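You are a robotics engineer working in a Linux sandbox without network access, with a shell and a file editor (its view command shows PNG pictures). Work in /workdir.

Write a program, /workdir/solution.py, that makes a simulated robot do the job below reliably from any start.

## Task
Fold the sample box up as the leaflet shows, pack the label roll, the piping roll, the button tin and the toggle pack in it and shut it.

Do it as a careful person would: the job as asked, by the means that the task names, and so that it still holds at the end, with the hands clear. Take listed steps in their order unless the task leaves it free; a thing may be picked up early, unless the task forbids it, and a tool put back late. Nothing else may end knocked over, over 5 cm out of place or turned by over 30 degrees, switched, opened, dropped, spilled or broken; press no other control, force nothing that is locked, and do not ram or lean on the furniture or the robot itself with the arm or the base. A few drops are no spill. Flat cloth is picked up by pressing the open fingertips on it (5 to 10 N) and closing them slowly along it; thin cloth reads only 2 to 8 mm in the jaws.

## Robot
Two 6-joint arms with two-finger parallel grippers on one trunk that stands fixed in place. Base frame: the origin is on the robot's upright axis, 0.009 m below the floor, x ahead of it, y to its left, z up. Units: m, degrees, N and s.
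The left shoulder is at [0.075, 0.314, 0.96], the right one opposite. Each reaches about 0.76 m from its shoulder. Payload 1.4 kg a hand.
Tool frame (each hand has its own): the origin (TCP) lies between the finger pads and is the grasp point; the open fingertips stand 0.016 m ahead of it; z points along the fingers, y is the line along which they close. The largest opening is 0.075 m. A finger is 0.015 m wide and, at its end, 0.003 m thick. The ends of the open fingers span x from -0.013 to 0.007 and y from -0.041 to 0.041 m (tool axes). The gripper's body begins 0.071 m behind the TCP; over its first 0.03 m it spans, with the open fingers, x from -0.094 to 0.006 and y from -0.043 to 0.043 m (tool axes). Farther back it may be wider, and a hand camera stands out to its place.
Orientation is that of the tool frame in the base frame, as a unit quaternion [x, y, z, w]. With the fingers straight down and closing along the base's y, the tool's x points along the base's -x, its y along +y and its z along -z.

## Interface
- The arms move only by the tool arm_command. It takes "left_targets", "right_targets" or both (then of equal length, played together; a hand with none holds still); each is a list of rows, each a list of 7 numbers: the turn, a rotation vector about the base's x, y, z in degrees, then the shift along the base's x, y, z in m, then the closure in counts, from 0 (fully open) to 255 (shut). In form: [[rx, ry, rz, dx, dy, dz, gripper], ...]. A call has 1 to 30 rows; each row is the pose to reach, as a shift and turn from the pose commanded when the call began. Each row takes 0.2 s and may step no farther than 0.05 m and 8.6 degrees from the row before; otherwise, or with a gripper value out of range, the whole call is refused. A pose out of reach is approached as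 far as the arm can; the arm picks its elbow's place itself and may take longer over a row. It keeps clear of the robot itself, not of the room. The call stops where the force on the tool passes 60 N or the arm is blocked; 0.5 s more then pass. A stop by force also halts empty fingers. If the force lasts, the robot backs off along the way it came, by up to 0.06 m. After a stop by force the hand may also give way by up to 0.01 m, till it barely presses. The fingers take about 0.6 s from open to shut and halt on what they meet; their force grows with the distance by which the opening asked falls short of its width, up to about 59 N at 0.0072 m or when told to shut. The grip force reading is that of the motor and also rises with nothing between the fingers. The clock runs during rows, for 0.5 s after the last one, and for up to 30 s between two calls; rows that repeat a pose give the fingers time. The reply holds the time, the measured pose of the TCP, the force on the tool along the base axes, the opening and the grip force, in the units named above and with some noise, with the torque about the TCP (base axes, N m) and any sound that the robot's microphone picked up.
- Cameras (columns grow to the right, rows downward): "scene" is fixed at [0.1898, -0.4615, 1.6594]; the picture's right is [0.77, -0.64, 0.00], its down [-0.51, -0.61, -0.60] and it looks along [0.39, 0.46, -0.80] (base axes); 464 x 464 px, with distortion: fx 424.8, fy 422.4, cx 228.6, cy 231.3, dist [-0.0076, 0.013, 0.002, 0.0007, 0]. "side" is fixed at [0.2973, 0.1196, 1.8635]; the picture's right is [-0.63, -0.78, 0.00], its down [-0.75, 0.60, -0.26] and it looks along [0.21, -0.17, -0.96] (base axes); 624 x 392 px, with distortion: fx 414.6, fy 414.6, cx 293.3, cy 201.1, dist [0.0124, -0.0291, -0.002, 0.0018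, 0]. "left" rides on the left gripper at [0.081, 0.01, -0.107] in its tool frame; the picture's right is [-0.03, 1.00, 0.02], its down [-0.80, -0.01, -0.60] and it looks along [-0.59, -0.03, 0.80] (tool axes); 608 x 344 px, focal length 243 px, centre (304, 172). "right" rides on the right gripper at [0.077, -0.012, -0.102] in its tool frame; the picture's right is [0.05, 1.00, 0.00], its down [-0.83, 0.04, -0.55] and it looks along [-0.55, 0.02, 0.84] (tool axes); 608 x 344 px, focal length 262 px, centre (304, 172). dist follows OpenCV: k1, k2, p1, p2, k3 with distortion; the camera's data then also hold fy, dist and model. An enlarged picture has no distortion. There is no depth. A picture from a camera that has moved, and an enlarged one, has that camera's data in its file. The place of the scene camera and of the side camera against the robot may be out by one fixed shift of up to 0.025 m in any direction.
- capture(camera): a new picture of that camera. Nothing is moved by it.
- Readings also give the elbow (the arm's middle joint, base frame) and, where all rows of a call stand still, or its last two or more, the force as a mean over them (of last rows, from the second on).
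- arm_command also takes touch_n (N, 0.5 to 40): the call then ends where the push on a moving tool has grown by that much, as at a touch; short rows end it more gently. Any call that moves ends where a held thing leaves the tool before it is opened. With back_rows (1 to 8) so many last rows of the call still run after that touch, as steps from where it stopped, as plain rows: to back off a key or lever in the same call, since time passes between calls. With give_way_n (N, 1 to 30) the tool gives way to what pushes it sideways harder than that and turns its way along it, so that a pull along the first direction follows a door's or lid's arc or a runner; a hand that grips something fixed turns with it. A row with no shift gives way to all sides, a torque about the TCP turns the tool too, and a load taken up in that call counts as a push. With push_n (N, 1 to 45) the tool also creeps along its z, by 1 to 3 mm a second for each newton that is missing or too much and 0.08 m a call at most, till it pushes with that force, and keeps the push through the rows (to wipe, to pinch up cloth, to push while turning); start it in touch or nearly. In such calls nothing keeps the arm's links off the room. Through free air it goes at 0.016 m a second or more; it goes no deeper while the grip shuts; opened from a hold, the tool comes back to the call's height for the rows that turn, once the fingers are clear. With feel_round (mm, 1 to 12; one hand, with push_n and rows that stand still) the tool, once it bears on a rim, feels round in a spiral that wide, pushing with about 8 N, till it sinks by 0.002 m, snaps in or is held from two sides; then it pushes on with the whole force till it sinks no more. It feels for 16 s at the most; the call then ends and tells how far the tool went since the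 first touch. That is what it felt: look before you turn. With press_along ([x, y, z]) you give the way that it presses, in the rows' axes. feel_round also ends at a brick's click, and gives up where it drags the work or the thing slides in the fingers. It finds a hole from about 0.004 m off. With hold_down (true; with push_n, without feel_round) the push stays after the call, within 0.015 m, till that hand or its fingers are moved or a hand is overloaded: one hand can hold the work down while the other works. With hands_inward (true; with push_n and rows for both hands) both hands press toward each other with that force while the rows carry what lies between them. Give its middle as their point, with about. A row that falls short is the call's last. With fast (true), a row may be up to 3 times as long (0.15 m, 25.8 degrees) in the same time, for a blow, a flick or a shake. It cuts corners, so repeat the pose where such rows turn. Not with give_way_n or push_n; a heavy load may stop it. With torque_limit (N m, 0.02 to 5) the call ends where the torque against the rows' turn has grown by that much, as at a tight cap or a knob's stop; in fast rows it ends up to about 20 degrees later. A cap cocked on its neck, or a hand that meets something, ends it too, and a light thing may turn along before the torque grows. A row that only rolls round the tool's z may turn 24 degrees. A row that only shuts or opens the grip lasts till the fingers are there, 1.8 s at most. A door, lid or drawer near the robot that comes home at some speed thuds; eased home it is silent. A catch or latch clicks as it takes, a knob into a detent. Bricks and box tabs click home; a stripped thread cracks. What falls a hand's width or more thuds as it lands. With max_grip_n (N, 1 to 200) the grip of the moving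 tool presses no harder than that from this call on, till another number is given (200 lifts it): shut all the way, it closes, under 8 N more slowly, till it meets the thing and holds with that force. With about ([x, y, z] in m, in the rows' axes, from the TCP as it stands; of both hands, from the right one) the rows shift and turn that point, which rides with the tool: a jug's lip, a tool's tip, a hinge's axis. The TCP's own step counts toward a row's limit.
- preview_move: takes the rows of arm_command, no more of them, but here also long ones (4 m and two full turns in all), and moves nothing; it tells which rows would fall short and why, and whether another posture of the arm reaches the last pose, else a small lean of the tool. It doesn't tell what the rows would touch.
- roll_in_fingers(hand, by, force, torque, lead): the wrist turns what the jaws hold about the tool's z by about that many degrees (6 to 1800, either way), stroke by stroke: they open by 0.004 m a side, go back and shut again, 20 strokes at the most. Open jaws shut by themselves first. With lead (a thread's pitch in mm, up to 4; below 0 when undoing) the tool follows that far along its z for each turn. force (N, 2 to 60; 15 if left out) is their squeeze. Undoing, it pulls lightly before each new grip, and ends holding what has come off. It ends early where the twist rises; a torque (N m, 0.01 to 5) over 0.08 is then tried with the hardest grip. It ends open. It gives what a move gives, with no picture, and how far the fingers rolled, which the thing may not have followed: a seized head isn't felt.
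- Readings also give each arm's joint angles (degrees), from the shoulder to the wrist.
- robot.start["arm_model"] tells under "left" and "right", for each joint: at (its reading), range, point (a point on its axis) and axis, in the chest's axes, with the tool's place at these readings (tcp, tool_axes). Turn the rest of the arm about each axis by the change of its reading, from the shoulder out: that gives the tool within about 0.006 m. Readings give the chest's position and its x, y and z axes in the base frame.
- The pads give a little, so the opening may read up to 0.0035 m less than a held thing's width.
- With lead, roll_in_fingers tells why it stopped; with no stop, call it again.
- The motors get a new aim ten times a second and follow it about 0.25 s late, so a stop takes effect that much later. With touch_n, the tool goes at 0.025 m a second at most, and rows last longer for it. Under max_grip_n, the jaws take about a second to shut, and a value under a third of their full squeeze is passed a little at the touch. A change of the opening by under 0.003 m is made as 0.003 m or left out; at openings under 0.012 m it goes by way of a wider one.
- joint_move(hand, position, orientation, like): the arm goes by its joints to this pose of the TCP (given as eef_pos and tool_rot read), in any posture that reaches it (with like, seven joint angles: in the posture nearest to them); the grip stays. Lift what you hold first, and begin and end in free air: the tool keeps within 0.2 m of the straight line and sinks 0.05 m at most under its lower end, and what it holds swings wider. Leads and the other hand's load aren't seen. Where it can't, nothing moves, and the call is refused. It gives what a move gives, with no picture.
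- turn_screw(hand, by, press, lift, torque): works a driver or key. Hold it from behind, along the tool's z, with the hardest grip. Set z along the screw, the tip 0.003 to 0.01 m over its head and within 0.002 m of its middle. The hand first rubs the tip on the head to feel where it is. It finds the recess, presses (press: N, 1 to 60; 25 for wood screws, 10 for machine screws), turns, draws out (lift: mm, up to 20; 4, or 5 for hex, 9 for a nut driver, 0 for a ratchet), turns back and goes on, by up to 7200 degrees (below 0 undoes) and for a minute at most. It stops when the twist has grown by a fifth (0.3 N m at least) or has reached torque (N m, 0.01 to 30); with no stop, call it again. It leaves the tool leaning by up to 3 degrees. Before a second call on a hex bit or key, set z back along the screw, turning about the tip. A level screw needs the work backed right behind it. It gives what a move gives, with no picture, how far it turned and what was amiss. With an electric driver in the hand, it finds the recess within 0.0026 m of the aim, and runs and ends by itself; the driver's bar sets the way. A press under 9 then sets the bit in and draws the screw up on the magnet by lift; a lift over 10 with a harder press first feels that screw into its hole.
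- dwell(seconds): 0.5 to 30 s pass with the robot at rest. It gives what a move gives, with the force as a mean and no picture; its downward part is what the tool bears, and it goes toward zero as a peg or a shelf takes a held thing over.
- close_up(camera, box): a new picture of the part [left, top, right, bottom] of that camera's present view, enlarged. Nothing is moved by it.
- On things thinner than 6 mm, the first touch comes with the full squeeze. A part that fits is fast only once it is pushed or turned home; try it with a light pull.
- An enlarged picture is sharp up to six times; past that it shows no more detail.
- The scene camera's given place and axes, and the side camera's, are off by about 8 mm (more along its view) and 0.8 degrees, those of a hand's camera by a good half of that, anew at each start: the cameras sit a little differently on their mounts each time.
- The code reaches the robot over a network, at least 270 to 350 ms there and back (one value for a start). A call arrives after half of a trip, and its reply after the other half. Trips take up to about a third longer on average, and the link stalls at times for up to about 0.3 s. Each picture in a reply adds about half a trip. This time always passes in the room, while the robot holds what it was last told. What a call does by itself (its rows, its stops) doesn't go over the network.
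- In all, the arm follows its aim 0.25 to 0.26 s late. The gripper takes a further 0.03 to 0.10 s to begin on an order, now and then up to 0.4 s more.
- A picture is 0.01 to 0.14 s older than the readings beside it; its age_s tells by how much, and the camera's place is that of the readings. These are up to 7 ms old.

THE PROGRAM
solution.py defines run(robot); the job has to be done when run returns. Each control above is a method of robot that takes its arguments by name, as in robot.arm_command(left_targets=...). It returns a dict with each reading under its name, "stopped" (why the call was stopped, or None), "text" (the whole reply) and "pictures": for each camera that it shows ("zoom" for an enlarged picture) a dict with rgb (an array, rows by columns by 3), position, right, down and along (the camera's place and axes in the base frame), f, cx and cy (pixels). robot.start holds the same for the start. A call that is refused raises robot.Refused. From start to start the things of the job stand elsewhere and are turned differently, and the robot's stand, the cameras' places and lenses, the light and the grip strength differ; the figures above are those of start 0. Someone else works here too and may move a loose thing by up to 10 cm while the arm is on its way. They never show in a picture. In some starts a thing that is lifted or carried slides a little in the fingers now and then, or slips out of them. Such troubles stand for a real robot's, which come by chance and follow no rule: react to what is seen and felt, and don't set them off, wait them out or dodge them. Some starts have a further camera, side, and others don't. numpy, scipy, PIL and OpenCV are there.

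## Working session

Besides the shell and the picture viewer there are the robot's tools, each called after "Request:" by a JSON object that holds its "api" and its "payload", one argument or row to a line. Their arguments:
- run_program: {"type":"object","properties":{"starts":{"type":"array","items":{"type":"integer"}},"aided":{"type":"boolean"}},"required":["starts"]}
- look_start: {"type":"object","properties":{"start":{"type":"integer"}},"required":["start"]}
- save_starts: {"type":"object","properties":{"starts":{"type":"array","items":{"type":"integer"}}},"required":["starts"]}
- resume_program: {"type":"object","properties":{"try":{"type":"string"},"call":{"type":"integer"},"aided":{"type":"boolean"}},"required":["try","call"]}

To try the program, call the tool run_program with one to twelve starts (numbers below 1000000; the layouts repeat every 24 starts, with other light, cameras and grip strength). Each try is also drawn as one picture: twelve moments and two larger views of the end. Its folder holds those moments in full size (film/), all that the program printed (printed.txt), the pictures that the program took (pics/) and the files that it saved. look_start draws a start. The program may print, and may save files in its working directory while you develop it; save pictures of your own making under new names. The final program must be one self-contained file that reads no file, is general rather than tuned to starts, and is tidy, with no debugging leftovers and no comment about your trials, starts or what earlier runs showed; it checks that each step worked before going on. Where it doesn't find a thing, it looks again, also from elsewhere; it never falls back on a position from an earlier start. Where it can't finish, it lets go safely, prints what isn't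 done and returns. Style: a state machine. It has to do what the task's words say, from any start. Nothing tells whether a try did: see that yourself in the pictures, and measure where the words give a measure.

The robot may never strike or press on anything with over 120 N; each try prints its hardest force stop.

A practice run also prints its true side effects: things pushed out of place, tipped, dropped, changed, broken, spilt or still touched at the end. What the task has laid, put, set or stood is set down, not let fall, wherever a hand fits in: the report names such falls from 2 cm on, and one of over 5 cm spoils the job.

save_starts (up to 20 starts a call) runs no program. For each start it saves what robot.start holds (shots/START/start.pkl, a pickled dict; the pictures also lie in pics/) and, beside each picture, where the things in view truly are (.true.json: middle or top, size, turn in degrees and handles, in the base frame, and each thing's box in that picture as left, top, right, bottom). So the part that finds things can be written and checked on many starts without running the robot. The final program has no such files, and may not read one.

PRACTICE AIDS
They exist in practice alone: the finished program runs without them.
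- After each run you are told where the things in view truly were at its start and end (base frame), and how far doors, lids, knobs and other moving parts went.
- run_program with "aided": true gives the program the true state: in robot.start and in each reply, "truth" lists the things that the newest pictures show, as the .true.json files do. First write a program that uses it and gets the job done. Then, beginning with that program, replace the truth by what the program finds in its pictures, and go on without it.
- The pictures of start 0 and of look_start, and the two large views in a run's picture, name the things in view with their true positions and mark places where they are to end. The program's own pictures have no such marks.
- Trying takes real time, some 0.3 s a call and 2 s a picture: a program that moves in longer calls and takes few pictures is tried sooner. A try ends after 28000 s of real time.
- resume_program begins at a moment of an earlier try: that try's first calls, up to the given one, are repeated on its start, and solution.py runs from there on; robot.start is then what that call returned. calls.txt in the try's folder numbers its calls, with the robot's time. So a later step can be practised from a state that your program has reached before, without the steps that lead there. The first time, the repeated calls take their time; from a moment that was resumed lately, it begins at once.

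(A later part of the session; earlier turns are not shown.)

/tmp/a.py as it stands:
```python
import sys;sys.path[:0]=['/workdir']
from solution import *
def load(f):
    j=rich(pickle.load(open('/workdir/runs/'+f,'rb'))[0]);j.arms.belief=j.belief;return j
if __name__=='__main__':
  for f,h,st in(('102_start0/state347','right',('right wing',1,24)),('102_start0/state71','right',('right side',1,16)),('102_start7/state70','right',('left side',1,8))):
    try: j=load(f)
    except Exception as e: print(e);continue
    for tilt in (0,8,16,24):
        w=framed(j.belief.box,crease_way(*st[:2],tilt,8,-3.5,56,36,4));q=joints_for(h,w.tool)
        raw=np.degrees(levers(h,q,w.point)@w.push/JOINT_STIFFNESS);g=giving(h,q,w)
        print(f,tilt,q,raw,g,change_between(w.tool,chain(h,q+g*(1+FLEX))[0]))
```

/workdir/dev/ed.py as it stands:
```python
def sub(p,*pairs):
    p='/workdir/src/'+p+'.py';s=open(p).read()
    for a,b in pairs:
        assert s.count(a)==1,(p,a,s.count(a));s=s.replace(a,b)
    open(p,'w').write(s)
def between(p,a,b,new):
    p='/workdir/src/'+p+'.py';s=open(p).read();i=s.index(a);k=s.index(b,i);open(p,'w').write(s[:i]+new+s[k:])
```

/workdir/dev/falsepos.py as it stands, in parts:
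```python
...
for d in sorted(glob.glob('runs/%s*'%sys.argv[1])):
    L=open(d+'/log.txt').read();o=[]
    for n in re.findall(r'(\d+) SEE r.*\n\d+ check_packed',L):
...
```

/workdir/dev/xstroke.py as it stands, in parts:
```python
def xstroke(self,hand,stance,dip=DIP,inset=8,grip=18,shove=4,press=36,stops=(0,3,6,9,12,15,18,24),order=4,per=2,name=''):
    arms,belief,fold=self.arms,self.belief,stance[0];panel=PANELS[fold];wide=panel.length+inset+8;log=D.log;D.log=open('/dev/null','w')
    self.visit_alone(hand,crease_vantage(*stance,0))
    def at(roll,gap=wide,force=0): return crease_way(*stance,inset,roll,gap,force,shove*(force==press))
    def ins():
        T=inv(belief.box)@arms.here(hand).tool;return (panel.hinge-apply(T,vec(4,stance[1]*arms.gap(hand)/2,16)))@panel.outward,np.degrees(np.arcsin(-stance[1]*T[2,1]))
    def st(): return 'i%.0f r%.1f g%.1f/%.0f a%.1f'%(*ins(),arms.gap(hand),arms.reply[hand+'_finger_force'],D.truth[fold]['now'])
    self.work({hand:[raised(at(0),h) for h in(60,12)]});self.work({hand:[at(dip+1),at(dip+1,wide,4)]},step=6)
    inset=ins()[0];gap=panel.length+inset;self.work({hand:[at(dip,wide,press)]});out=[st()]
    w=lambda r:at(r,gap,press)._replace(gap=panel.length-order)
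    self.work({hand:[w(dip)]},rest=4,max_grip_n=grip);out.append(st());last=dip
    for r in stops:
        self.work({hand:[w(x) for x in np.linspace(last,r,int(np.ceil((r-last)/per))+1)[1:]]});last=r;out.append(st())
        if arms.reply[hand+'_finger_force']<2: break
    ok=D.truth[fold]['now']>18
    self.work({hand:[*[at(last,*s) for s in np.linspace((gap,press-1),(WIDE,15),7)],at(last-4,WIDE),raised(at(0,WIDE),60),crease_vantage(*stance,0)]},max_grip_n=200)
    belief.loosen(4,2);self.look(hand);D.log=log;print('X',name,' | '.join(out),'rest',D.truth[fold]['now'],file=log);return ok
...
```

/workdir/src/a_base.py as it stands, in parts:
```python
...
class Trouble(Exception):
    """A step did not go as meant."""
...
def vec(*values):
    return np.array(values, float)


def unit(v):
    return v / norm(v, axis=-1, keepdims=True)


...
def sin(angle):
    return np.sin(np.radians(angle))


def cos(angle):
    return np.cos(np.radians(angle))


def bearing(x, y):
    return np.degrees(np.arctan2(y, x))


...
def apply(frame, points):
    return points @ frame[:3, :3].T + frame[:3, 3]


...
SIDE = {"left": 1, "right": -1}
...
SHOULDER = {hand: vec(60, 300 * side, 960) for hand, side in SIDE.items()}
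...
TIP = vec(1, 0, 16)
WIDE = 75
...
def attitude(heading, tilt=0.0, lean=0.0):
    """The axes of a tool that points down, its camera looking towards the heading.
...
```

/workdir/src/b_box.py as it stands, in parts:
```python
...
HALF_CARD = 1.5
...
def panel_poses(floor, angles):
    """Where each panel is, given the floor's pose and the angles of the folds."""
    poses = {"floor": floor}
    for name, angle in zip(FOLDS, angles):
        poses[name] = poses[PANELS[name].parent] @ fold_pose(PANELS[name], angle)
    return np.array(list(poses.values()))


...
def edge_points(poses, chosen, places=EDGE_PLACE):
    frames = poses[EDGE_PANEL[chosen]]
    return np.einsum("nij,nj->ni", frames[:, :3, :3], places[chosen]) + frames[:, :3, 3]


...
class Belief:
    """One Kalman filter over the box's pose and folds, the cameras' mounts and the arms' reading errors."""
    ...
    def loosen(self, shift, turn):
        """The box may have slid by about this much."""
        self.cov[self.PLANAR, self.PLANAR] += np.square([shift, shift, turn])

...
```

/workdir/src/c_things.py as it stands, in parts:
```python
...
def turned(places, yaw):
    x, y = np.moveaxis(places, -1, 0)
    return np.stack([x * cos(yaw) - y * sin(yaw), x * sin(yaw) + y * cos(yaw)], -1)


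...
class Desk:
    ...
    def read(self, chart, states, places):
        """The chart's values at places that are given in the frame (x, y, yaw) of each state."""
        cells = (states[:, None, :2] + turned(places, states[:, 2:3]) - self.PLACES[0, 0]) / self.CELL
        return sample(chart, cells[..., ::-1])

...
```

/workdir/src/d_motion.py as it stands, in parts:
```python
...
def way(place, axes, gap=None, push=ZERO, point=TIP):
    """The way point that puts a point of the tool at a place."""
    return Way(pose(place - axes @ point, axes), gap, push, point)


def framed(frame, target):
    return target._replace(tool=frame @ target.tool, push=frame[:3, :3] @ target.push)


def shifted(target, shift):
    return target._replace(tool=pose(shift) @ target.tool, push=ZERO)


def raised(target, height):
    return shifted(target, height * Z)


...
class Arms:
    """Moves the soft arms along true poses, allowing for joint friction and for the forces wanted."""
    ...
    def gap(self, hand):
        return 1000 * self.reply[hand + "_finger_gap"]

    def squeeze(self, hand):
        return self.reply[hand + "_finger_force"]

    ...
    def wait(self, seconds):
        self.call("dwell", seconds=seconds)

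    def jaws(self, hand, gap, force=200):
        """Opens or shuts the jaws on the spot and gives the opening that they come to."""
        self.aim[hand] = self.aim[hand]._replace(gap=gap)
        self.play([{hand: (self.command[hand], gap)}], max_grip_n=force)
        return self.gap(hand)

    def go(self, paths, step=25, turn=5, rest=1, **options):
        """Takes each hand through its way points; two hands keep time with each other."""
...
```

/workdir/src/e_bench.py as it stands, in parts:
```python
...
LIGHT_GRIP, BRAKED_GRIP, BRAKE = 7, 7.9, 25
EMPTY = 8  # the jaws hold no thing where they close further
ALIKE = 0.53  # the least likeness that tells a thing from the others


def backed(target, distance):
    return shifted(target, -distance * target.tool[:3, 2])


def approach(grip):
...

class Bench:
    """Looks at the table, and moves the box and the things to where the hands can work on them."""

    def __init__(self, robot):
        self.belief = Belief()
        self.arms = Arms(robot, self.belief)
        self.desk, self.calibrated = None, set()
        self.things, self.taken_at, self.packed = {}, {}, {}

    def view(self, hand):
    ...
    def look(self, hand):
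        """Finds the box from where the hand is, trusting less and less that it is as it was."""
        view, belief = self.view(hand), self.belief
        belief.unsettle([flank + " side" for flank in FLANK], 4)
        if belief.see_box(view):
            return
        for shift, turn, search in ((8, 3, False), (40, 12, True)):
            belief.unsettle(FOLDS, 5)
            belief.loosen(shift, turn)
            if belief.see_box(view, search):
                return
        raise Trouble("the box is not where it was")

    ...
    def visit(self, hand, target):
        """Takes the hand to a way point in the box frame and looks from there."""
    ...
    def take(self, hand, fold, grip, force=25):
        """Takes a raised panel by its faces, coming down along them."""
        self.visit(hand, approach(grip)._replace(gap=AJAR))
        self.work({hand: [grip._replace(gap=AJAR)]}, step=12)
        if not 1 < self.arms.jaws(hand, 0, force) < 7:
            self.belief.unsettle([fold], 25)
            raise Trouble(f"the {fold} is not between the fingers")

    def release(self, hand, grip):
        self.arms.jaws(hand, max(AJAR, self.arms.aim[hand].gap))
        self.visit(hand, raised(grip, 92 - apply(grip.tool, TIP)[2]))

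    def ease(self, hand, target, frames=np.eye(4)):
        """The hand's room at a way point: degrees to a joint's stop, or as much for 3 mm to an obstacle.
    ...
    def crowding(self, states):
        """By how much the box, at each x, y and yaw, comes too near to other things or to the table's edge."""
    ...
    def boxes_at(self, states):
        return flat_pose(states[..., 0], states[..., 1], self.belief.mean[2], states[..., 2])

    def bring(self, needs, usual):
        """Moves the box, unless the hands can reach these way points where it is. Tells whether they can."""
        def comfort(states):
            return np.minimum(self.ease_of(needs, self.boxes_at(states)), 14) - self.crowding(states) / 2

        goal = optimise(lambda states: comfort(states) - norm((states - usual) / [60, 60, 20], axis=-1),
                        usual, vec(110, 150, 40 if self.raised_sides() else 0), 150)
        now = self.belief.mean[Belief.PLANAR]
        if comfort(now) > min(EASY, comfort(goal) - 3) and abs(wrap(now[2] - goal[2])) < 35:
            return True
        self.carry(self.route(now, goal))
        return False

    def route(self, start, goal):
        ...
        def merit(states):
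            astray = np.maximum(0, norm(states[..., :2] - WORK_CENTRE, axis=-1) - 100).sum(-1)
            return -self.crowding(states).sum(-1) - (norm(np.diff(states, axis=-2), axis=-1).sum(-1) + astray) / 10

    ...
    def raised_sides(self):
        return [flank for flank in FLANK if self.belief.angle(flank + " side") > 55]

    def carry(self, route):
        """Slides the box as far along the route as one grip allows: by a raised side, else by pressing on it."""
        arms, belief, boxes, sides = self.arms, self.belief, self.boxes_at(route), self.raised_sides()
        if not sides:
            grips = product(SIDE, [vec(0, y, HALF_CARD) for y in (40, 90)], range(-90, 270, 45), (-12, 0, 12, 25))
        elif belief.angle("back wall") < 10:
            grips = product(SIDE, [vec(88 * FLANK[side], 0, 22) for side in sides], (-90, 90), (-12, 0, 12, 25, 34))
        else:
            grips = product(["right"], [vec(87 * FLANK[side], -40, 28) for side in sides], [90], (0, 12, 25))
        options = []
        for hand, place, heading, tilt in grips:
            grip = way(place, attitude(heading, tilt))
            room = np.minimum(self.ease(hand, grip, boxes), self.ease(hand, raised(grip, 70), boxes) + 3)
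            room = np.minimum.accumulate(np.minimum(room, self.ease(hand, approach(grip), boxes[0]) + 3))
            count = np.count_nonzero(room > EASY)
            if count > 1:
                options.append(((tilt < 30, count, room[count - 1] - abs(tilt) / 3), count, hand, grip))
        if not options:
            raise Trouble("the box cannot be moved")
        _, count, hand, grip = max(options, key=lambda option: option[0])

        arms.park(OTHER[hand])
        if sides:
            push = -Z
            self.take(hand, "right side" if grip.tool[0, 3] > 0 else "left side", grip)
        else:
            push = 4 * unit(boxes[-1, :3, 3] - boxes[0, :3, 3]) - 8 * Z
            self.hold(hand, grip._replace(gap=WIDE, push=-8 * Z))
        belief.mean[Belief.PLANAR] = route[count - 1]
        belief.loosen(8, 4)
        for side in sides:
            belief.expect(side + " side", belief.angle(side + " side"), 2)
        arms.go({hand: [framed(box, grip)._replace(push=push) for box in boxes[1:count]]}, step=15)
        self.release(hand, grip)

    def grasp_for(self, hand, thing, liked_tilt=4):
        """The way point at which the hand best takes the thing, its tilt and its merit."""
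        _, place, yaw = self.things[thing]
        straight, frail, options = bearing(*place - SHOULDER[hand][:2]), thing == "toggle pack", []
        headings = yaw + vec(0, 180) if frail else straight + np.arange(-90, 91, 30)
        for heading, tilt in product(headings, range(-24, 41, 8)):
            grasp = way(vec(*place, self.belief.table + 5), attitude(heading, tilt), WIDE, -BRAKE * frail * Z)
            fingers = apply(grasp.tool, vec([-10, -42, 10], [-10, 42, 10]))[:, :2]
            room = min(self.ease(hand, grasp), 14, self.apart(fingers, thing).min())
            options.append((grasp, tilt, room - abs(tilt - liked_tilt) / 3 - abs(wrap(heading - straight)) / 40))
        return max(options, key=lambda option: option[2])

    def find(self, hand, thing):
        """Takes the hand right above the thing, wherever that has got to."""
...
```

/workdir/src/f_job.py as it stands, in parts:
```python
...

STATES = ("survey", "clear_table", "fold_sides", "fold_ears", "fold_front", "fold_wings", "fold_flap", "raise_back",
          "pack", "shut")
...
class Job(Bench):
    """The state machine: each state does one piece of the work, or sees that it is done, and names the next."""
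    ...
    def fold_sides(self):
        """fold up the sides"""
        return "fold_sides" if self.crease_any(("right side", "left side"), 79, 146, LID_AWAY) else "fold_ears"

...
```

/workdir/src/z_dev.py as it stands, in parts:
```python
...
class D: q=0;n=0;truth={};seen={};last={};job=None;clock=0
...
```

```bash
cd /workdir && python3 - <<'E'
import sys;sys.path[:0]=['dev']
from ed import *
sub('e_bench',(''', WIDE, -BRAKE * frail * Z)''',', WIDE)'),
('''        straight, frail, options = bearing(*place - SHOULDER[hand][:2]), thing == "toggle pack", []
        headings = yaw + vec(0, 180) if frail else''','''        straight, options = bearing(*place - SHOULDER[hand][:2]), []
        headings = yaw + vec(0, 180) if thing == "toggle pack" else'''),
('''ALIKE = 0.53  # the least likeness that tells a thing from the others
''','''ALIKE = 0.53  # the least likeness that tells a thing from the others
# Where the right half of the flat blank's rim can be pushed: x, y and the bearing of the push.
RIM = ((132, -95, 180), (134, -45, 180), (134, 5, 180), (134, 55, 180), (132, 92, 180), (121, 200, 180),
       (114, 121.5, -90), (114, 155, 150), (101, 236, -110), (45, 290, -90), (0, 290, -90),
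       (108, -127, 90), (48, -171.5, 90), (0, -169, 90))
BLANK_MIDDLE, BLANK_SPREAD = vec(0, 55), 130  # of its weight
'''),
('''class Bench:
''','''def drift(start, place, push):
    """The states through which the flat blank slides, 10 mm at a time, under a steady push at a place of it."""
    lever = turned(place - BLANK_MIDDLE, -push)[1]
    yaws = start[2] - np.degrees(10 * lever / (BLANK_SPREAD ** 2 + lever ** 2)) * np.arange(11)
    steps = turned(vec(10, 0) / (1 + (lever / BLANK_SPREAD) ** 2), yaws + push)
    places = np.cumsum(steps, 0) - turned(BLANK_MIDDLE, yaws)
    return np.c_[start[:2] + places - places[0], yaws]


class Bench:
'''),
('''        self.carry(self.route(now, goal))
        return False
''','''        if self.raised_sides():
            self.carry(self.route(now, goal))
        else:
            self.shove(lambda states: comfort(states) - norm((states - goal) / [10, 10, 4], axis=-1))
        return False
'''),
('''vec(110, 150, 40 if self.raised_sides() else 0), 150)''','vec(110, 150, 40), 150)'),
('''        """Slides the box as far along the route as one grip allows: by a raised side, else by pressing on it."""''',
 '''        """Slides the box as far along the route as one grip on a raised side allows."""'''),
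('''        if not sides:
            grips = product(SIDE, [vec(0, y, HALF_CARD) for y in (40, 90)], range(-90, 270, 45), (-12, 0, 12, 25))
        elif belief''','        if belief'),
('''        if sides:
            push = -Z
            self.take(hand, "right side" if grip.tool[0, 3] > 0 else "left side", grip)
        else:
            push = 4 * unit(boxes[-1, :3, 3] - boxes[0, :3, 3]) - 8 * Z
            self.hold(hand, grip._replace(gap=WIDE, push=-8 * Z))
''','''        self.take(hand, "right side" if grip.tool[0, 3] > 0 else "left side", grip)
'''),
('''_replace(push=push) for box in boxes[1:count]]}, step=15)
        self.release(hand, grip)
''','''_replace(push=-Z) for box in boxes[1:count]]}, step=15)
        self.release(hand, grip)

    def shove(self, merit):
        """Pushes the flat blank by its rim, with the shut fingertips on the table, to the best state that one push gives."""
        belief, options = self.belief, []
        for (x, y, push), sense, hand, tilt in product(RIM, (1, -1), SIDE, (-10, 5, 20, 35)):
            place, push = vec(sense * x, y, -HALF_CARD), 90 + sense * (push - 90)
            route = drift(belief.mean[Belief.PLANAR], place[:2], push)
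            boxes, onward = self.boxes_at(route), vec(cos(push), sin(push), 0)
            heading = bearing(*(apply(belief.box, place) - SHOULDER[hand])[:2]) - belief.mean[3]
            touch = way(place - 3 * onward, attitude(heading, tilt), 0, 2 * onward - 3 * Z)
            start = shifted(touch, -12 * onward)
            room = np.minimum(self.ease(hand, touch, boxes), self.ease(hand, raised(start, 70), boxes) + 3)
            count = np.count_nonzero(np.minimum.accumulate(room) > 3)
            if count > 2:
                merits = merit(route[2:count]) - abs(tilt) / 30
                options.append((merits.max(), hand, start, touch, route[:3 + merits.argmax()]))
        if not options:
            raise Trouble("the blank cannot be moved")
        _, hand, start, touch, route = max(options, key=lambda option: option[0])

        self.hold(hand, start._replace(push=-3 * Z))
        belief.mean[Belief.PLANAR] = route[-1]
        belief.loosen(12, 5)
        self.arms.go({hand: [framed(box, touch) for box in self.boxes_at(route)]}, step=6)
        self.visit(hand, raised(start, 70))
'''))
E
./build "ticks=1"; cat > dev/shove.py <<'E'
# offline: how many shoves until a side can be creased
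exec(open('/tmp/a.py').read().split("if __name__")[0])
import glob,solution as S
D.log=open('/dev/null','w')
rng=np.random.default_rng(int(sys.argv[1]))
class Done(Exception): pass
def cr(s,*a): raise Done(a[:2])
Job.crease=cr;Bench.visit=lambda *a:0;Arms.go=lambda *a,**k:0
def hold(s,h,t): S.D.h='%s%s t%.0f'%(h[0],apply(t.tool,TIP)[:2].round().astype(int),np.degrees(np.arccos(-t.tool[2,2])))
Bench.hold=hold
for d in ['118_start48','118_start49','118_start50','118_start51','118_start52','118_start53','118_start30','116_start55','117_start32','116_start33','118_start34','117_start35'][int(sys.argv[2])::2]:
    L=[l.split() for l in open('runs/'+d+'/log.txt') if l.startswith('==')]
    n=[l[2] for l in L if l[1]=='fold_sides'][0];j=load(d+'/state'+n);b=j.belief;j.packed={}
    if int(sys.argv[1]):
        near=lambda:edge_points(panel_poses(b.box,b.mean[4:]),slice(None))[:,0].min()
        for _ in range(50):
            x0=near();m=b.mean.copy();b.mean[3]=rng.choice([-90,90])+rng.uniform(-55,55);b.mean[1]=rng.uniform(-80,110);b.mean[0]+=x0-near()
            if j.crowding(b.mean[[0,1,3]])<5: break
            b.mean=m
    out=[b.mean[[0,1,3]].round().astype(int)];t=time.process_time()
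    try:
        for i in range(10):
            j.fold_sides();b.mean[[0,1,3]]+=rng.normal(size=3)*[4,4,2];out.append('%s>%s'%(D.h,b.mean[[0,1,3]].round().astype(int)))
        out.append('STUCK')
    except (Done,Trouble) as e: out.append(e)
    print(d[-2:],*out,'%.0fs'%(time.process_time()-t))
E
(python3 dev/shove.py 0 0 & python3 dev/shove.py 0 1; wait) 2>&1 | tr -s ' ' | cut -c1-420
```

```text
48 [464 114 -62] l[-106 250] t35>[415 29 -50] l[ 45 305] t35>[375 6 -56] ('right', ('right side', 1, 8)) 1s
50 [384 -62 286] ('right', ('right side', 1, 8)) 0s
52 [ 437 46 -105] ('left', ('left side', -1, 16)) 0s
30 [469 -82 -54] ('right', ('left side', -1, 8)) 0s
32 [ 455 -114 -482] r[114 137] t20>[ 434 -56 -505] r[106 250] t5>[ 423 29 -515] ('left', ('right side', 1, 8)) 1s
34 [390 44 -85] l[-147 -95] t10>[393 -6 -70] ('right', ('right side', 1, 8)) 0s
49 [ 491 20 -230] l[ -48 -186] t35>[ 424 -39 -243] ('right', ('left side', 1, 8)) 0s
51 [411 -5 136] ('right', ('right side', -1, 8)) 0s
53 [ 405 -10 -106] ('left', ('left side', -1, 16)) 0s
55 [443 134 104] l[ 48 -186] t20>[357 111 119] l[149 55] t10>[411 28 118] ('right', ('left side', 1, 16)) 1s
33 [406 48 -55] l[ 0 305] t35>[360 17 -54] ('right', ('right side', 1, 8)) 0s
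35 [560 110 145] l[ 0 -184] t35>[494 27 143] l[ -48 -186] t35>[438 -47 128] ('right', ('right side', -1, 8)) 1s
```

```bash
cd /workdir; for s in 1 2 3 4 5 6; do (python3 dev/shove.py $s 0 & python3 dev/shove.py $s 1; wait) 2>&1; done > /tmp/sh.txt; awk '{n=gsub(/>/,">"); c[n]++} END{for(k in c) print k, c[k]}' /tmp/sh.txt; grep -E "STUCK|cannot" /tmp/sh.txt | tr -s ' ' | cut -c1-400; ./build "ticks=30,fails=3,idle=9,until='fold_ears'"
```

```text
0 24
1 16
2 16
3 7
4 5
5 2
9 1
10 1
35 [628 -23 104] l[127 148] t5>[611 -29 111] l[127 148] t5>[601 -33 117] r[-127 148] t20>[594 -36 113] r[-127 148] t5>[589 -28 110] l[127 148] t5>[587 -29 114] r[-127 148] t5>[578 -25 110] l[127 148] t5>[574 -33 115] l[ 108 -142] t35>[552 -32 121] r[-127 148] t5>[540 -31 114] l[ 108 -142] t35>[518 -43 121] STUCK 4s
```

Request:
{"api": "run_program", "payload": {
  "starts": [48,25,55,32,35],
  "aided": true
}}

```text
start 48: the program ran to its end; ended at 513 s after 165 calls; force stops 0; side effects: trim toggles broken; picture: runs/127_start48/film.png
truly, at the start (base frame, m): sample box middle [0.462, 0.105, 0.75], turned -63.0 degrees; label roll middle [0.498, -0.111, 0.759]; sample box inside top [0.464, 0.106, 0.752], turned -63.0 degrees; piping roll middle [0.482, -0.208, 0.759]; button tin middle [0.45, 0.304, 0.759], turned 62.0 degrees; toggle pack middle [0.584, 0.346, 0.76], turned -33.0 degrees; sample box left front ear middle [0.326, 0.159, 0.75], turned to -0.0 degrees (shut 90.0, open 0.0); sample box left side middle [0.413, 0.203, 0.75], turned to 0.0 degrees (shut 90.0, open 0.0); sample box left back ear middle [0.497, 0.246, 0.75], turned to 0.0 degrees (shut 90.0, open 0.0); sample box front wall middle [0.377, 0.062, 0.75], turned to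 -0.0 degrees (shut 90.0, open 0.0); sample box wall top middle [0.353, 0.05, 0.75], turned to -0.0 degrees (shut 90.0, open 0.0); sample box inner wall middle [0.33, 0.038, 0.75], turned to -0.0 degrees (shut 90.0, open 0.0); sample box back wall middle [0.547, 0.148, 0.75], turned to -0.0 degrees (shut 90.0, open 0.0); sample box left lid wing middle [0.586, 0.279, 0.75], turned to 0.0 degrees (shut 90.0, open 0.0); sample box right front ear middle [0.425, -0.037, 0.75], turned to -0.0 degrees (shut 90.0, open 0.0); sample box right side middle [0.512, 0.006, 0.75], turned to 0.0 degrees (shut 90.0, open 0.0)
truly, at the end (base frame, m): sample box middle [0.42, 0.039, 0.75], turned -110.0 degrees; label roll middle [0.505, -0.404, 0.758]; sample box inside top [0.421, 0.038, 0.752], turned -110.0 degrees; piping roll middle [0.477, -0.307, 0.759]; toggle pack middle [0.52, 0.368, 0.76], turned 9.0 degrees; sample box right side middle [0.388, -0.046, 0.774], turned to 80.0 degrees (shut 90.0, open 0.0); sample box front wall middle [0.33, 0.071, 0.75], turned to 0.0 degrees (shut 90.0, open 0.0); sample box right front ear middle [0.297, -0.013, 0.773], turned to -0.9 degrees (shut 90.0, open 0.0); sample box left side middle [0.45, 0.122, 0.774], turned to 83.7 degrees (shut 90.0, open 0.0); sample box back wall middle [0.509, 0.006, 0.75], turned to 0.0 degrees (shut 90.0, open 0.0); sample box right back ear middle [0.477, -0.079, 0.773], turned to -1.0 degrees (shut 90.0, open 0.0); sample box wall top middle [0.305, 0.081, 0.75], turned to 0.0 degrees (shut 90.0, open 0.0); sample box left front ear middle [0.359, 0.157, 0.773], turned to -1.9 degrees (shut 90.0, open 0.0); sample box left back ear middle [0.539, 0.09, 0.773], turned to -1.8 degrees (shut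 90.0, open 0.0); sample box inner wall middle [0.28, 0.09, 0.75], turned to -0.0 degrees (shut 90.0, open 0.0); sample box lid middle [0.594, -0.025, 0.75], turned to -0.0 degrees (shut 90.0, open 0.0)
truly, parts that move: sample box left front ear turns from 90 (shut) to 0 (open) degrees: -0 at the start, -15.9 to -0 on the way, -1.9 at the end; sample box left side turns from 90 (shut) to 0 (open) degrees: 0 at the start, 0 to 141.8 on the way, 83.7 at the end; sample box left back ear turns from 90 (shut) to 0 (open) degrees: 0 at the start, -15.9 to 0.1 on the way, -1.8 at the end; sample box front wall turns from 90 (shut) to 0 (open) degrees: -0 at the start, -0 to 0.1 on the way, 0 at the end; sample box wall top turns from 90 (shut) to 0 (open) degrees: -0 at the start, -0 to -0 on the way, 0 at the end; sample box inner wall turns from 90 (shut) to 0 (open) degrees: -0 at the start, -0 to -0 on the way, -0 at the end; sample box back wall turns from 90 (shut) to 0 (open) degrees: -0 at the start, -0 to 0.1 on the way, 0 at the end; sample box left lid wing turns from 90 (shut) to 0 (open) degrees: 0 at the start, 0 to 0 on the way, 0 at the end

start 25: the program ran to its end; ended at 514 s after 161 calls; force stops 0; side effects: none; picture: runs/127_start25/film.png
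truly, at the start (base frame, m): sample box middle [0.499, 0.02, 0.744], turned 130.0 degrees; label roll middle [0.508, -0.382, 0.753]; sample box inside top [0.498, 0.019, 0.746], turned 130.0 degrees; piping roll middle [0.294, 0.119, 0.752]; button tin middle [0.308, -0.298, 0.753], turned -124.0 degrees; toggle pack middle [0.474, 0.224, 0.753], turned 146.0 degrees; sample box lid flap middle [0.292, -0.154, 0.744], turned to 0.0 degrees (shut 90.0, open 0.0); sample box lid middle [0.358, -0.099, 0.744], turned to 0.0 degrees (shut 90.0, open 0.0); sample box right back ear middle [0.356, 0.043, 0.744], turned to 0.0 degrees (shut 90.0, open 0.0); sample box right lid wing middle [0.291, -0.025, 0.744], turned to 0.0 degrees (shut 90.0, open 0.0); sample box right side middle [0.428, 0.104, 0.744], turned to 0.0 degrees (shut 90.0, open 0.0); sample box left lid wing middle [0.42, -0.177, 0.744], turned to 0.0 degrees (shut 90.0, open 0.0); sample box back wall middle [0.427, -0.041, 0.744], turned to -0.0 degrees (shut 90.0, open 0.0); sample box left back ear middle [0.498, -0.125, 0.744], turned to 0.0 degrees (shut 90.0, open 0.0); sample box right front ear middle [0.503, 0.167, 0.744], turned to -0.0 degrees (shut 90.0, open 0.0); sample box front wall middle [0.572, 0.082, 0.744], turned to -0.0 degrees (shut 90.0, open 0.0)
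truly, at the end (base frame, m): sample box middle [0.417, -0.01, 0.744], turned -66.0 degrees; label roll middle [0.449, -0.383, 0.753]; sample box inside top [0.419, -0.009, 0.746], turned -66.0 degrees; piping roll middle [0.306, 0.362, 0.752]; button tin middle [0.308, -0.298, 0.753], turned -124.0 degrees; toggle pack middle [0.472, 0.362, 0.753], turned -172.0 degrees; sample box left side middle [0.381, 0.072, 0.768], turned to 82.9 degrees (shut 90.0, open 0.0); sample box front wall middle [0.33, -0.048, 0.744], turned to 0.0 degrees (shut 90.0, open 0.0); sample box left front ear middle [0.292, 0.032, 0.768], turned to 0.6 degrees (shut 90.0, open 0.0); sample box right side middle [0.453, -0.092, 0.768], turned to 82.2 degrees (shut 90.0, open 0.0); sample box back wall middle [0.504, 0.028, 0.744], turned to 0.0 degrees (shut 90.0, open 0.0); sample box left back ear middle [0.468, 0.109, 0.768], turned to 0.8 degrees (shut 90.0, open 0.0); sample box wall top middle [0.305, -0.059, 0.744], turned to -0.0 degrees (shut 90.0, open 0.0); sample box right front ear middle [0.364, -0.131, 0.768], turned to 0.4 degrees (shut 90.0, open 0.0); sample box right back ear middle [0.54, -0.054, 0.768], turned to 0.4 degrees (shut 90.0, open 0.0); sample box inner wall middle [0.281, -0.07, 0.744], turned to -0.0 degrees (shut 90.0, open 0.0)
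truly, parts that move: sample box lid flap turns from 90 (shut) to 0 (open) degrees: 0 at the start, 0 to 0 on the way, 0 at the end; sample box lid turns from 90 (shut) to 0 (open) degrees: 0 at the start, 0 to 0.2 on the way, -0 at the end; sample box right back ear turns from 90 (shut) to 0 (open) degrees: 0 at the start, -10.8 to 0.7 on the way, 0.4 at the end; sample box right lid wing turns from 90 (shut) to 0 (open) degrees: 0 at the start, 0 to 0 on the way, 0 at the end; sample box right side turns from 90 (shut) to 0 (open) degrees: 0 at the start, 0 to 139.7 on the way, 82.2 at the end; sample box left lid wing turns from 90 (shut) to 0 (open) degrees: 0 at the start, 0 to 0.1 on the way, 0.1 at the end; sample box back wall turns from 90 (shut) to 0 (open) degrees: -0 at the start, -0.1 to 0.7 on the way, 0 at the end; sample box left back ear turns from 90 (shut) to 0 (open) degrees: 0 at the start, -13.2 to 0.8 on the way, 0.8 at the end

start 55: the program ran to its end; ended at 481 s after 153 calls; force stops 0; side effects: none; picture: runs/127_start55/film.png
truly, at the start (base frame, m): sample box middle [0.438, 0.131, 0.735], turned 104.0 degrees; label roll middle [0.278, -0.112, 0.743]; sample box inside top [0.436, 0.131, 0.736], turned 104.0 degrees; piping roll middle [0.493, -0.031, 0.743]; button tin middle [0.231, 0.362, 0.743], turned 156.0 degrees; toggle pack middle [0.462, 0.396, 0.743], turned -172.0 degrees; sample box left lid wing middle [0.279, -0.011, 0.735], turned to 0.0 degrees (shut 90.0, open 0.0); sample box right back ear middle [0.319, 0.215, 0.735], turned to 0.0 degrees (shut 90.0, open 0.0); sample box lid middle [0.258, 0.086, 0.735], turned to -0.0 degrees (shut 90.0, open 0.0); sample box left back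 ear middle [0.372, 0.002, 0.735], turned to 0.0 degrees (shut 90.0, open 0.0); sample box lid flap middle [0.175, 0.066, 0.735], turned to -0.0 degrees (shut 90.0, open 0.0); sample box right side middle [0.411, 0.238, 0.735], turned to 0.0 degrees (shut 90.0, open 0.0); sample box right lid wing middle [0.231, 0.183, 0.735], turned to 0.0 degrees (shut 90.0, open 0.0); sample box back wall middle [0.345, 0.108, 0.735], turned to -0.0 degrees (shut 90.0, open 0.0); sample box right front ear middle [0.506, 0.261, 0.735], turned to -0.0 degrees (shut 90.0, open 0.0); sample box left side middle [0.464, 0.024, 0.735], turned to 0.0 degrees (shut 90.0, open 0.0)
truly, at the end (base frame, m): sample box middle [0.368, 0.026, 0.735], turned -52.0 degrees; label roll middle [0.294, -0.301, 0.743]; sample box inside top [0.37, 0.027, 0.736], turned -52.0 degrees; piping roll middle [0.462, -0.307, 0.743]; button tin middle [0.295, 0.363, 0.743], turned 91.0 degrees; toggle pack middle [0.462, 0.396, 0.743], turned -172.0 degrees; sample box left side middle [0.314, 0.097, 0.758], turned to 83.1 degrees (shut 90.0, open 0.0); sample box right side middle [0.423, -0.044, 0.758], turned to 83.9 degrees (shut 90.0, open 0.0); sample box front wall middle [0.293, -0.032, 0.735], turned to 0.0 degrees (shut 90.0, open 0.0); sample box back wall middle [0.444, 0.084, 0.735], turned to 0.0 degrees (shut 90.0, open 0.0); sample box left back ear middle [0.389, 0.154, 0.758], turned to 0.7 degrees (shut 90.0, open 0.0); sample box left front ear middle [0.237, 0.037, 0.758], turned to 0.6 degrees (shut 90.0, open 0.0); sample box wall top middle [0.272, -0.049, 0.735], turned to 0.0 degrees (shut 90.0, open 0.0); sample box right back ear middle [0.499, 0.012, 0.758], turned to -3.6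 degrees (shut 90.0, open 0.0); sample box right front ear middle [0.347, -0.105, 0.758], turned to -3.6 degrees (shut 90.0, open 0.0); sample box inner wall middle [0.251, -0.065, 0.735], turned to -0.0 degrees (shut 90.0, open 0.0)
truly, parts that move: sample box left lid wing turns from 90 (shut) to 0 (open) degrees: 0 at the start, 0 to 0 on the way, 0 at the end; sample box right back ear turns from 90 (shut) to 0 (open) degrees: 0 at the start, -17.3 to 0.1 on the way, -3.6 at the end; sample box lid turns from 90 (shut) to 0 (open) degrees: -0 at the start, -0.1 to 0.2 on the way, -0 at the end; sample box left back ear turns from 90 (shut) to 0 (open) degrees: 0 at the start, -13.4 to 0.7 on the way, 0.7 at the end; sample box lid flap turns from 90 (shut) to 0 (open) degrees: -0 at the start, -0 to -0 on the way, -0 at the end; sample box right side turns from 90 (shut) to 0 (open) degrees: 0 at the start, 0 to 142.3 on the way, 83.9 at the end; sample box right lid wing turns from 90 (shut) to 0 (open) degrees: 0 at the start, 0 to 0 on the way, 0 at the end; sample box back wall turns from 90 (shut) to 0 (open) degrees: -0 at the start, -0.9 to 0.1 on the way, 0 at the end

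start 32: the program ran to its end; ended at 493 s after 155 calls; force stops 0; side effects: none; picture: runs/127_start32/film.png
truly, at the start (base frame, m): sample box middle [0.456, -0.117, 0.738], turned -123.0 degrees; label roll middle [0.535, 0.099, 0.747]; sample box inside top [0.457, -0.118, 0.74], turned -123.0 degrees; piping roll middle [0.34, -0.315, 0.747]; button tin middle [0.535, -0.464, 0.747], turned 4.0 degrees; toggle pack middle [0.376, 0.151, 0.746], turned 140.0 degrees; sample box right front ear middle [0.314, -0.157, 0.738], turned to -0.0 degrees (shut 90.0, open 0.0); sample box right side middle [0.396, -0.21, 0.738], turned to 0.0 degrees (shut 90.0, open 0.0); sample box right back ear middle [0.476, -0.261, 0.738], turned to 0.0 degrees (shut 90.0, open 0.0); sample box front wall middle [0.375, -0.066, 0.738], turned to -0.0 degrees (shut 90.0, open 0.0); sample box wall top middle [0.353, -0.051, 0.738], turned to -0.0 degrees (shut 90.0, open 0.0); sample box inner wall middle [0.33, -0.037, 0.738], turned to 0.0 degrees (shut 90.0, open 0.0); sample box back wall middle [0.536, -0.169, 0.738], turned to -0.0 degrees (shut 90.0, open 0.0); sample box right lid wing middle [0.56, -0.303, 0.738], turned to 0.0 degrees (shut 90.0, open 0.0); sample box left front ear middle [0.433, 0.028, 0.738], turned to -0.0 degrees (shut 90.0, open 0.0); sample box left side middle [0.515, -0.024, 0.738], turned to 0.0 degrees (shut 90.0, open 0.0)
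truly, at the end (base frame, m): sample box middle [0.428, 0.043, 0.738], turned -112.0 degrees; label roll middle [0.519, 0.36, 0.747]; sample box inside top [0.43, 0.042, 0.74], turned -112.0 degrees; piping roll middle [0.34, -0.315, 0.747]; button tin middle [0.44, -0.445, 0.747], turned 93.0 degrees; toggle pack middle [0.375, 0.354, 0.746], turned -170.0 degrees; sample box right side middle [0.394, -0.042, 0.762], turned to 78.6 degrees (shut 90.0, open 0.0); sample box front wall middle [0.34, 0.078, 0.738], turned to 0.0 degrees (shut 90.0, open 0.0); sample box left side middle [0.462, 0.127, 0.762], turned to 80.3 degrees (shut 90.0, open 0.0); sample box back wall middle [0.516, 0.007, 0.738], turned to 0.0 degrees (shut 90.0, open 0.0); sample box right front ear middle [0.304, -0.006, 0.761], turned to -0.7 degrees (shut 90.0, open 0.0); sample box right back ear middle [0.482, -0.078, 0.761], turned to -0.7 degrees (shut 90.0, open 0.0); sample box wall top middle [0.315, 0.088, 0.738], turned to -0.0 degrees (shut 90.0, open 0.0); sample box left front ear middle [0.371, 0.163, 0.761], turned to -0.8 degrees (shut 90.0, open 0.0); sample box left back ear middle [0.55, 0.092, 0.761], turned to -0.9 degrees (shut 90.0, open 0.0); sample box inner wall middle [0.29, 0.098, 0.738], turned to -0.0 degrees (shut 90.0, open 0.0)
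truly, parts that move: sample box right front ear turns from 90 (shut) to 0 (open) degrees: -0 at the start, -0.7 to -0 on the way, -0.7 at the end; sample box right side turns from 90 (shut) to 0 (open) degrees: 0 at the start, 0 to 134.3 on the way, 78.6 at the end; sample box right back ear turns from 90 (shut) to 0 (open) degrees: 0 at the start, -0.7 to 0 on the way, -0.7 at the end; sample box front wall turns from 90 (shut) to 0 (open) degrees: -0 at the start, -0 to 0.1 on the way, 0 at the end; sample box wall top turns from 90 (shut) to 0 (open) degrees: -0 at the start, -0 to -0 on the way, -0 at the end; sample box inner wall turns from 90 (shut) to 0 (open) degrees: 0 at the start, 0 to 0 on the way, -0 at the end; sample box back wall turns from 90 (shut) to 0 (open) degrees: -0 at the start, -0 to -0 on the way, 0 at the end; sample box right lid wing turns from 90 (shut) to 0 (open) degrees: 0 at the start, 0 to 0 on the way, 0 at the end

start 35: the program ran to its end; ended at 551 s after 173 calls; force stops 0; side effects: trim toggles broken; picture: runs/127_start35/film.png
truly, at the start (base frame, m): sample box middle [0.559, 0.123, 0.742], turned 146.0 degrees; label roll middle [0.358, 0.287, 0.751]; sample box inside top [0.558, 0.121, 0.744], turned 146.0 degrees; piping roll middle [0.339, 0.141, 0.75]; button tin middle [0.535, -0.245, 0.75], turned 101.0 degrees; toggle pack middle [0.355, -0.246, 0.75], turned 117.0 degrees; sample box right back ear middle [0.415, 0.105, 0.742], turned to 0.0 degrees (shut 90.0, open 0.0); sample box right side middle [0.467, 0.184, 0.742], turned to 0.0 degrees (shut 90.0, open 0.0); sample box right lid wing middle [0.371, 0.022, 0.742], turned to 0.0 degrees (shut 90.0, open 0.0);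 sample box right front ear middle [0.521, 0.265, 0.742], turned to -0.0 degrees (shut 90.0, open 0.0); sample box lid flap middle [0.408, -0.102, 0.742], turned to 0.0 degrees (shut 90.0, open 0.0); sample box back wall middle [0.506, 0.044, 0.742], turned to -0.0 degrees (shut 90.0, open 0.0); sample box lid middle [0.456, -0.031, 0.742], turned to 0.0 degrees (shut 90.0, open 0.0); sample box front wall middle [0.612, 0.202, 0.742], turned to -0.0 degrees (shut 90.0, open 0.0); sample box wall top middle [0.627, 0.224, 0.742], turned to -0.0 degrees (shut 90.0, open 0.0); sample box left lid wing middle [0.537, -0.089, 0.742], turned to 0.0 degrees (shut 90.0, open 0.0)
truly, at the end (base frame, m): sample box middle [0.426, 0.058, 0.742], turned -110.0 degrees; label roll middle [0.359, 0.368, 0.751]; sample box inside top [0.427, 0.058, 0.744], turned -110.0 degrees; piping roll middle [0.456, 0.369, 0.75]; button tin middle [0.474, -0.287, 0.75], turned 7.0 degrees; toggle pack middle [0.354, -0.293, 0.75], turned -174.0 degrees; sample box right side middle [0.394, -0.028, 0.765], turned to 76.0 degrees (shut 90.0, open 0.0); sample box front wall middle [0.336, 0.091, 0.742], turned to 0.1 degrees (shut 90.0, open 0.0); sample box left side middle [0.457, 0.145, 0.765], turned to 77.2 degrees (shut 90.0, open 0.0); sample box back wall middle [0.515, 0.026, 0.742], turned to 0.0 degrees (shut 90.0, open 0.0); sample box right front ear middle [0.303, 0.005, 0.765], turned to 0.0 degrees (shut 90.0, open 0.0); sample box right back ear middle [0.483, -0.061, 0.765], turned to 0.0 degrees (shut 90.0, open 0.0); sample box wall top middle [0.311, 0.1, 0.742], turned to -0.0 degrees (shut 90.0, open 0.0); sample box left front ear middle [0.365, 0.178, 0.765], turned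 to -0.0 degrees (shut 90.0, open 0.0); sample box left back ear middle [0.546, 0.112, 0.765], turned to 0.0 degrees (shut 90.0, open 0.0); sample box inner wall middle [0.286, 0.109, 0.742], turned to -0.0 degrees (shut 90.0, open 0.0)
truly, parts that move: sample box right back ear turns from 90 (shut) to 0 (open) degrees: 0 at the start, 0 to 0 on the way, 0 at the end; sample box right side turns from 90 (shut) to 0 (open) degrees: 0 at the start, 0 to 130.3 on the way, 76 at the end; sample box right lid wing turns from 90 (shut) to 0 (open) degrees: 0 at the start, 0 to 0 on the way, 0 at the end; sample box right front ear turns from 90 (shut) to 0 (open) degrees: -0 at the start, -0 to -0 on the way, 0 at the end; sample box lid flap turns from 90 (shut) to 0 (open) degrees: 0 at the start, 0 to 0 on the way, 0 at the end; sample box back wall turns from 90 (shut) to 0 (open) degrees: -0 at the start, -0 to 0.1 on the way, 0 at the end; sample box lid turns from 90 (shut) to 0 (open) degrees: 0 at the start, -0.1 to 0 on the way, -0 at the end; sample box front wall turns from 90 (shut) to 0 (open) degrees: -0 at the start, -0 to 0.1 on the way, 0.1 at the end
```

```bash
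cd /workdir && ./sm 127 | cut -c1-330; for s in 48 25 55 32 35; do echo "-- $s"; grep -E "nip:|shove:" -A0 runs/127_start$s/log.txt | grep -v "^--" | sed -E 's/ [lr]\[[^]]*\]//;s/ F\[[^]]*\]//;s/ \| //' | tr -s ' ' | tr '\n' ';' | cut -c1-420; echo; grep -A5 "shove:" runs/127_start$s/log.txt | grep SEE | cut -c1-60| tr -s ' ' | tr '\n' ';'; echo; done
```

```text
127_start25 |survey@0 |clear_table@26 |sides@65 r:ls8 0 17 35 57 r:rs16 -0 16 36 58 |ears@161 t513
127_start32 |survey@0 miss10 miss12 |clear_table@26 |sides@65 l:rs8 -0 16 26 43 l:ls8 -0 17 33 56 |ears@155 t492
127_start35 |survey@0 |clear_table@26 |sides@77 r:rs8 -0 16 31 51 l:ls8 0 15 28 48 |ears@173 t550
127_start48 |survey@0 miss22 miss24 |clear_table@26 |sides@77 r:rs8 0 15 33 54 l:ls8 -0 16 36 58 |ears@165 t512
127_start55 |survey@0 miss24 |clear_table@26 |sides@63 r:ls16 0 17 35 55 r:rs8 0 17 36 58 |ears@153 t480
-- 48
55 nip:5 g52/0;56 nip:6 g52/0;57 nip:7 g51/12;58 nip:8 g40/6;59 nip:8 g34/6 heard: crack;60 nip:9 g34/7;82 shove:22 g0/41box[414 17 750 -56 0];89 shove:22 g0/40box[378 -8 750 -56 0];

84 SEE l q0.97 moved [-16 -9 0] err [ 5 10 -1 1];91 SEE l q1.00 moved [-2 -7 0] err [ 7 10 -1 1];
-- 25
43 nip:5 g52/0;44 nip:6 g52/0;45 nip:7 g42/12;46 nip:8 g36/6;47 nip:8 g36/7;48 nip:9 g36/7;70 shove:22 g0/44box[453 -21 744 130 0];78 shove:22 g0/44box[431 -14 744 118 0];

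72 SEE l q0.98 moved [-1 8 0] err [-10 0 1 0];80 SEE r q1.00 moved [4 6 1] err [-9 -2 -1 0];
-- 55
68 shove:22 g0/45box[360 114 735 114 0];75 shove:22 g0/44box[398 35 735 114 0];

70 SEE l q0.98 moved [14 14 0] err [7 2 0 0];77 SEE l q1.00 moved [-11 -1 0] err [6 1 1 1];
-- 32
43 nip:5 g54/0;44 nip:6 g54/0;45 nip:7 g52/9;46 nip:8 g42/10;47 nip:8 g42/10;48 nip:9 g42/9;71 shove:22 g0/42box[ 428 -58 738 -141 0];78 shove:22 g0/43box[ 418 9 738 -146 0];

73 SEE r q0.98 moved [ 7 -5 1] err [ 1 0 -1 0];80 SEE r q0.97 moved [11 -6 0] err [-1 0 -1 1];
-- 35
42 nip:5 g54/0;43 nip:6 g54/0;44 nip:7 g52/8;45 nip:8 g41/5;46 nip:8 g36/7 heard: crack;47 nip:9 g36/7;82 shove:22 g0/44box[505 39 742 146 0];89 shove:22 g0/44box[467 -17 742 139 0];97 shove:22 g0/44box[394 37 742 150 0];

84 SEE l q1.00 moved [-3 2 0] err [-2 -9 0 -1];91 SEE l q1.00 moved [-13 7 -1] err [ 0 -8 0 -1];99 SEE r q1.00 moved [ 1 -3 0] err [ 0 -8 1 -1];
```

```bash
cd /workdir
cat > src/z_exp.py <<'E'
def exp(job):
    arms=job.arms
    h='left' if job.things['toggle pack'].place[1]>0 else 'right'
    job.find(h,'toggle pack');grasp=job.grasp_for(h,'toggle pack')[0]._replace(gap=None)
    arms.go({h:[raised(grasp,28),raised(grasp,3)]},step=10);arms.heard=''
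    def S():
        s='%.1f/%.0f'%(arms.gap(h),arms.squeeze(h))+'!'*('crack' in arms.heard);arms.heard='';return s
    for i,lim in enumerate((7,1,5,7,1,5,7,1,5,7,1,5,10,10,3,3,3)):
        arms.jaws(h,55+i%4);t=D.clock;arms.jaws(h,0,lim);out=['(%.1f)'%(D.clock-t),S()]
        for k in range(6): arms.wait(.5);out.append(S())
        out.append('|')
        for k in range(2): arms.go({h:[raised(grasp,z) for z in(20,3)]},step=3);out.append(S())
        print(lim,*out)
Job.exp=exp
E
./build "resume='123_start25/state26',ticks=1,state='exp'"
```

```text
(no output)
```

Request:
{"api": "resume_program", "payload": {
  "try": "123_start25",
  "call": 26
}}

```text
start 25: the program ran to its end; ended at 417 s after 178 calls; force stops 0; side effects: trim toggles broken; picture: runs/128_start25/film.png
truly, at the start (base frame, m): sample box middle [0.499, 0.02, 0.744], turned 130.0 degrees; label roll middle [0.508, -0.382, 0.753]; sample box inside top [0.498, 0.019, 0.746], turned 130.0 degrees; piping roll middle [0.294, 0.119, 0.752]; button tin middle [0.308, -0.298, 0.753], turned -124.0 degrees; toggle pack middle [0.474, 0.224, 0.753], turned 146.0 degrees; sample box lid flap middle [0.292, -0.154, 0.744], turned to 0.0 degrees (shut 90.0, open 0.0); sample box lid middle [0.358, -0.099, 0.744], turned to 0.0 degrees (shut 90.0, open 0.0); sample box right back ear middle [0.356, 0.043, 0.744], turned to 0.0 degrees (shut 90.0, open 0.0); sample box right lid wing middle [0.291, -0.025, 0.744], turned to 0.0 degrees (shut 90.0, open 0.0); sample box right side middle [0.428, 0.104, 0.744], turned to 0.0 degrees (shut 90.0, open 0.0); sample box left lid wing middle [0.42, -0.177, 0.744], turned to 0.0 degrees (shut 90.0, open 0.0); sample box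 back wall middle [0.427, -0.041, 0.744], turned to -0.0 degrees (shut 90.0, open 0.0); sample box left back ear middle [0.498, -0.125, 0.744], turned to 0.0 degrees (shut 90.0, open 0.0); sample box right front ear middle [0.503, 0.167, 0.744], turned to -0.0 degrees (shut 90.0, open 0.0); sample box front wall middle [0.572, 0.082, 0.744], turned to -0.0 degrees (shut 90.0, open 0.0)
truly, at the end (base frame, m): sample box middle [0.499, 0.02, 0.744], turned 130.0 degrees; label roll middle [0.508, -0.382, 0.753]; sample box inside top [0.498, 0.019, 0.746], turned 130.0 degrees; piping roll middle [0.294, 0.119, 0.752]; button tin middle [0.308, -0.298, 0.753], turned -124.0 degrees; toggle pack middle [0.485, 0.216, 0.754], turned 144.0 degrees; sample box lid flap middle [0.292, -0.154, 0.744], turned to -0.0 degrees (shut 90.0, open 0.0); sample box left lid wing middle [0.42, -0.177, 0.744], turned to 0.0 degrees (shut 90.0, open 0.0); sample box lid middle [0.358, -0.099, 0.744], turned to 0.0 degrees (shut 90.0, open 0.0); sample box right front ear middle [0.503, 0.167, 0.744], turned to -0.0 degrees (shut 90.0, open 0.0); sample box right side middle [0.428, 0.104, 0.744], turned to -0.0 degrees (shut 90.0, open 0.0); sample box left back ear middle [0.498, -0.125, 0.744], turned to -0.0 degrees (shut 90.0, open 0.0); sample box right back ear middle [0.356, 0.043, 0.744], turned to -0.0 degrees (shut 90.0, open 0.0); sample box right lid wing middle [0.291, -0.025, 0.744], turned to -0.0 degrees (shut 90.0, open 0.0); sample box back wall middle [0.427, -0.041, 0.744], turned to -0.0 degrees (shut 90.0, open 0.0); leaflet middle [0.698, -0.455, 0.875], turned -91.0 degrees
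truly, parts that move: sample box lid flap turns from 90 (shut) to 0 (open) degrees: 0 at the start, 0 to 0 on the way, -0 at the end; sample box lid turns from 90 (shut) to 0 (open) degrees: 0 at the start, 0 to 0 on the way, 0 at the end; sample box right back ear turns from 90 (shut) to 0 (open) degrees: 0 at the start, 0 to 0 on the way, -0 at the end; sample box right lid wing turns from 90 (shut) to 0 (open) degrees: 0 at the start, 0 to 0 on the way, -0 at the end; sample box right side turns from 90 (shut) to 0 (open) degrees: 0 at the start, 0 to 0 on the way, -0 at the end; sample box left lid wing turns from 90 (shut) to 0 (open) degrees: 0 at the start, 0 to 0 on the way, 0 at the end; sample box back wall turns from 90 (shut) to 0 (open) degrees: -0 at the start, -0 to -0 on the way, -0 at the end; sample box left back ear turns from 90 (shut) to 0 (open) degrees: 0 at the start, 0 to 0 on the way, -0 at the end
7 (2.3) 37.6/9 37.6/9 37.6/9 37.6/9 37.6/9 37.6/10 37.6/9 | 37.6/10 37.6/9
1 (2.2) 38.4/4 38.4/4 38.4/3 38.4/4 38.4/3 38.4/4 38.4/4 | 38.4/3 38.4/4
5 (2.9) 34.0/20! 32.4/6 32.4/6 32.4/6 32.4/6 32.4/6 32.4/6 | 32.4/6 32.4/6
7 (2.8) 32.4/6 32.4/6 32.4/6 32.4/6 32.4/6 32.4/6 32.4/6 | 32.4/6 32.4/6
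1 (3.1) 31.6/4 32.0/5 32.0/6 32.0/5 32.0/5 32.0/5 32.0/5 | 32.0/5 32.0/5
5 (2.6) 31.6/6 31.6/6 31.6/6 31.6/6 31.6/5 31.6/6 31.6/5 | 31.6/5 31.6/5
7 (2.8) 31.2/9 31.2/9 31.2/10 31.2/10 31.2/9 31.2/9 31.2/9 | 31.2/9 31.2/10
1 (2.9) 32.0/3 32.0/3 32.0/4 32.0/4 32.0/3 32.0/3 32.0/4 | 32.0/4 32.0/3
5 (2.4) 32.0/4 32.0/4 32.0/5 32.0/4 32.0/5 32.0/5 32.0/5 | 32.0/5 32.0/5
7 (3.2) 30.8/6 30.8/6 30.8/6 30.8/6 30.8/6 30.8/6 30.8/7 | 30.8/6 30.8/6
1 (3.3) 30.4/5 30.4/4 30.4/4 30.4/4 30.4/5 30.4/4 30.4/4 | 30.4/4 30.4/4
5 (3.5) 30.0/5 30.0/5 30.0/6 30.0/5 30.0/5 30.0/5 30.0/6 | 30.0/6 30.0/6
10 (2.7) 29.6/9 29.6/9 29.6/9 29.6/10 29.6/10 29.6/10 29.6/10 | 29.6/9 29.6/10
10 (2.9) 30.0/7 30.0/7 30.0/7 30.0/8 30.0/7 30.0/8 30.0/7 | 30.0/7 30.0/7
3 (2.8) 30.4/2 30.4/2 30.4/2 30.4/2 30.4/2 30.4/2 30.4/2 | 30.4/3 30.4/2
3 (2.9) 29.2/20 29.6/5 29.6/5 29.6/5 29.6/5 29.6/5 29.6/5 | 29.6/6 29.6/5
3 (2.6) 29.2/21 29.2/5 29.2/5 29.2/5 29.2/6 29.2/6 29.2/6 | 29.2/6 29.2/6
```

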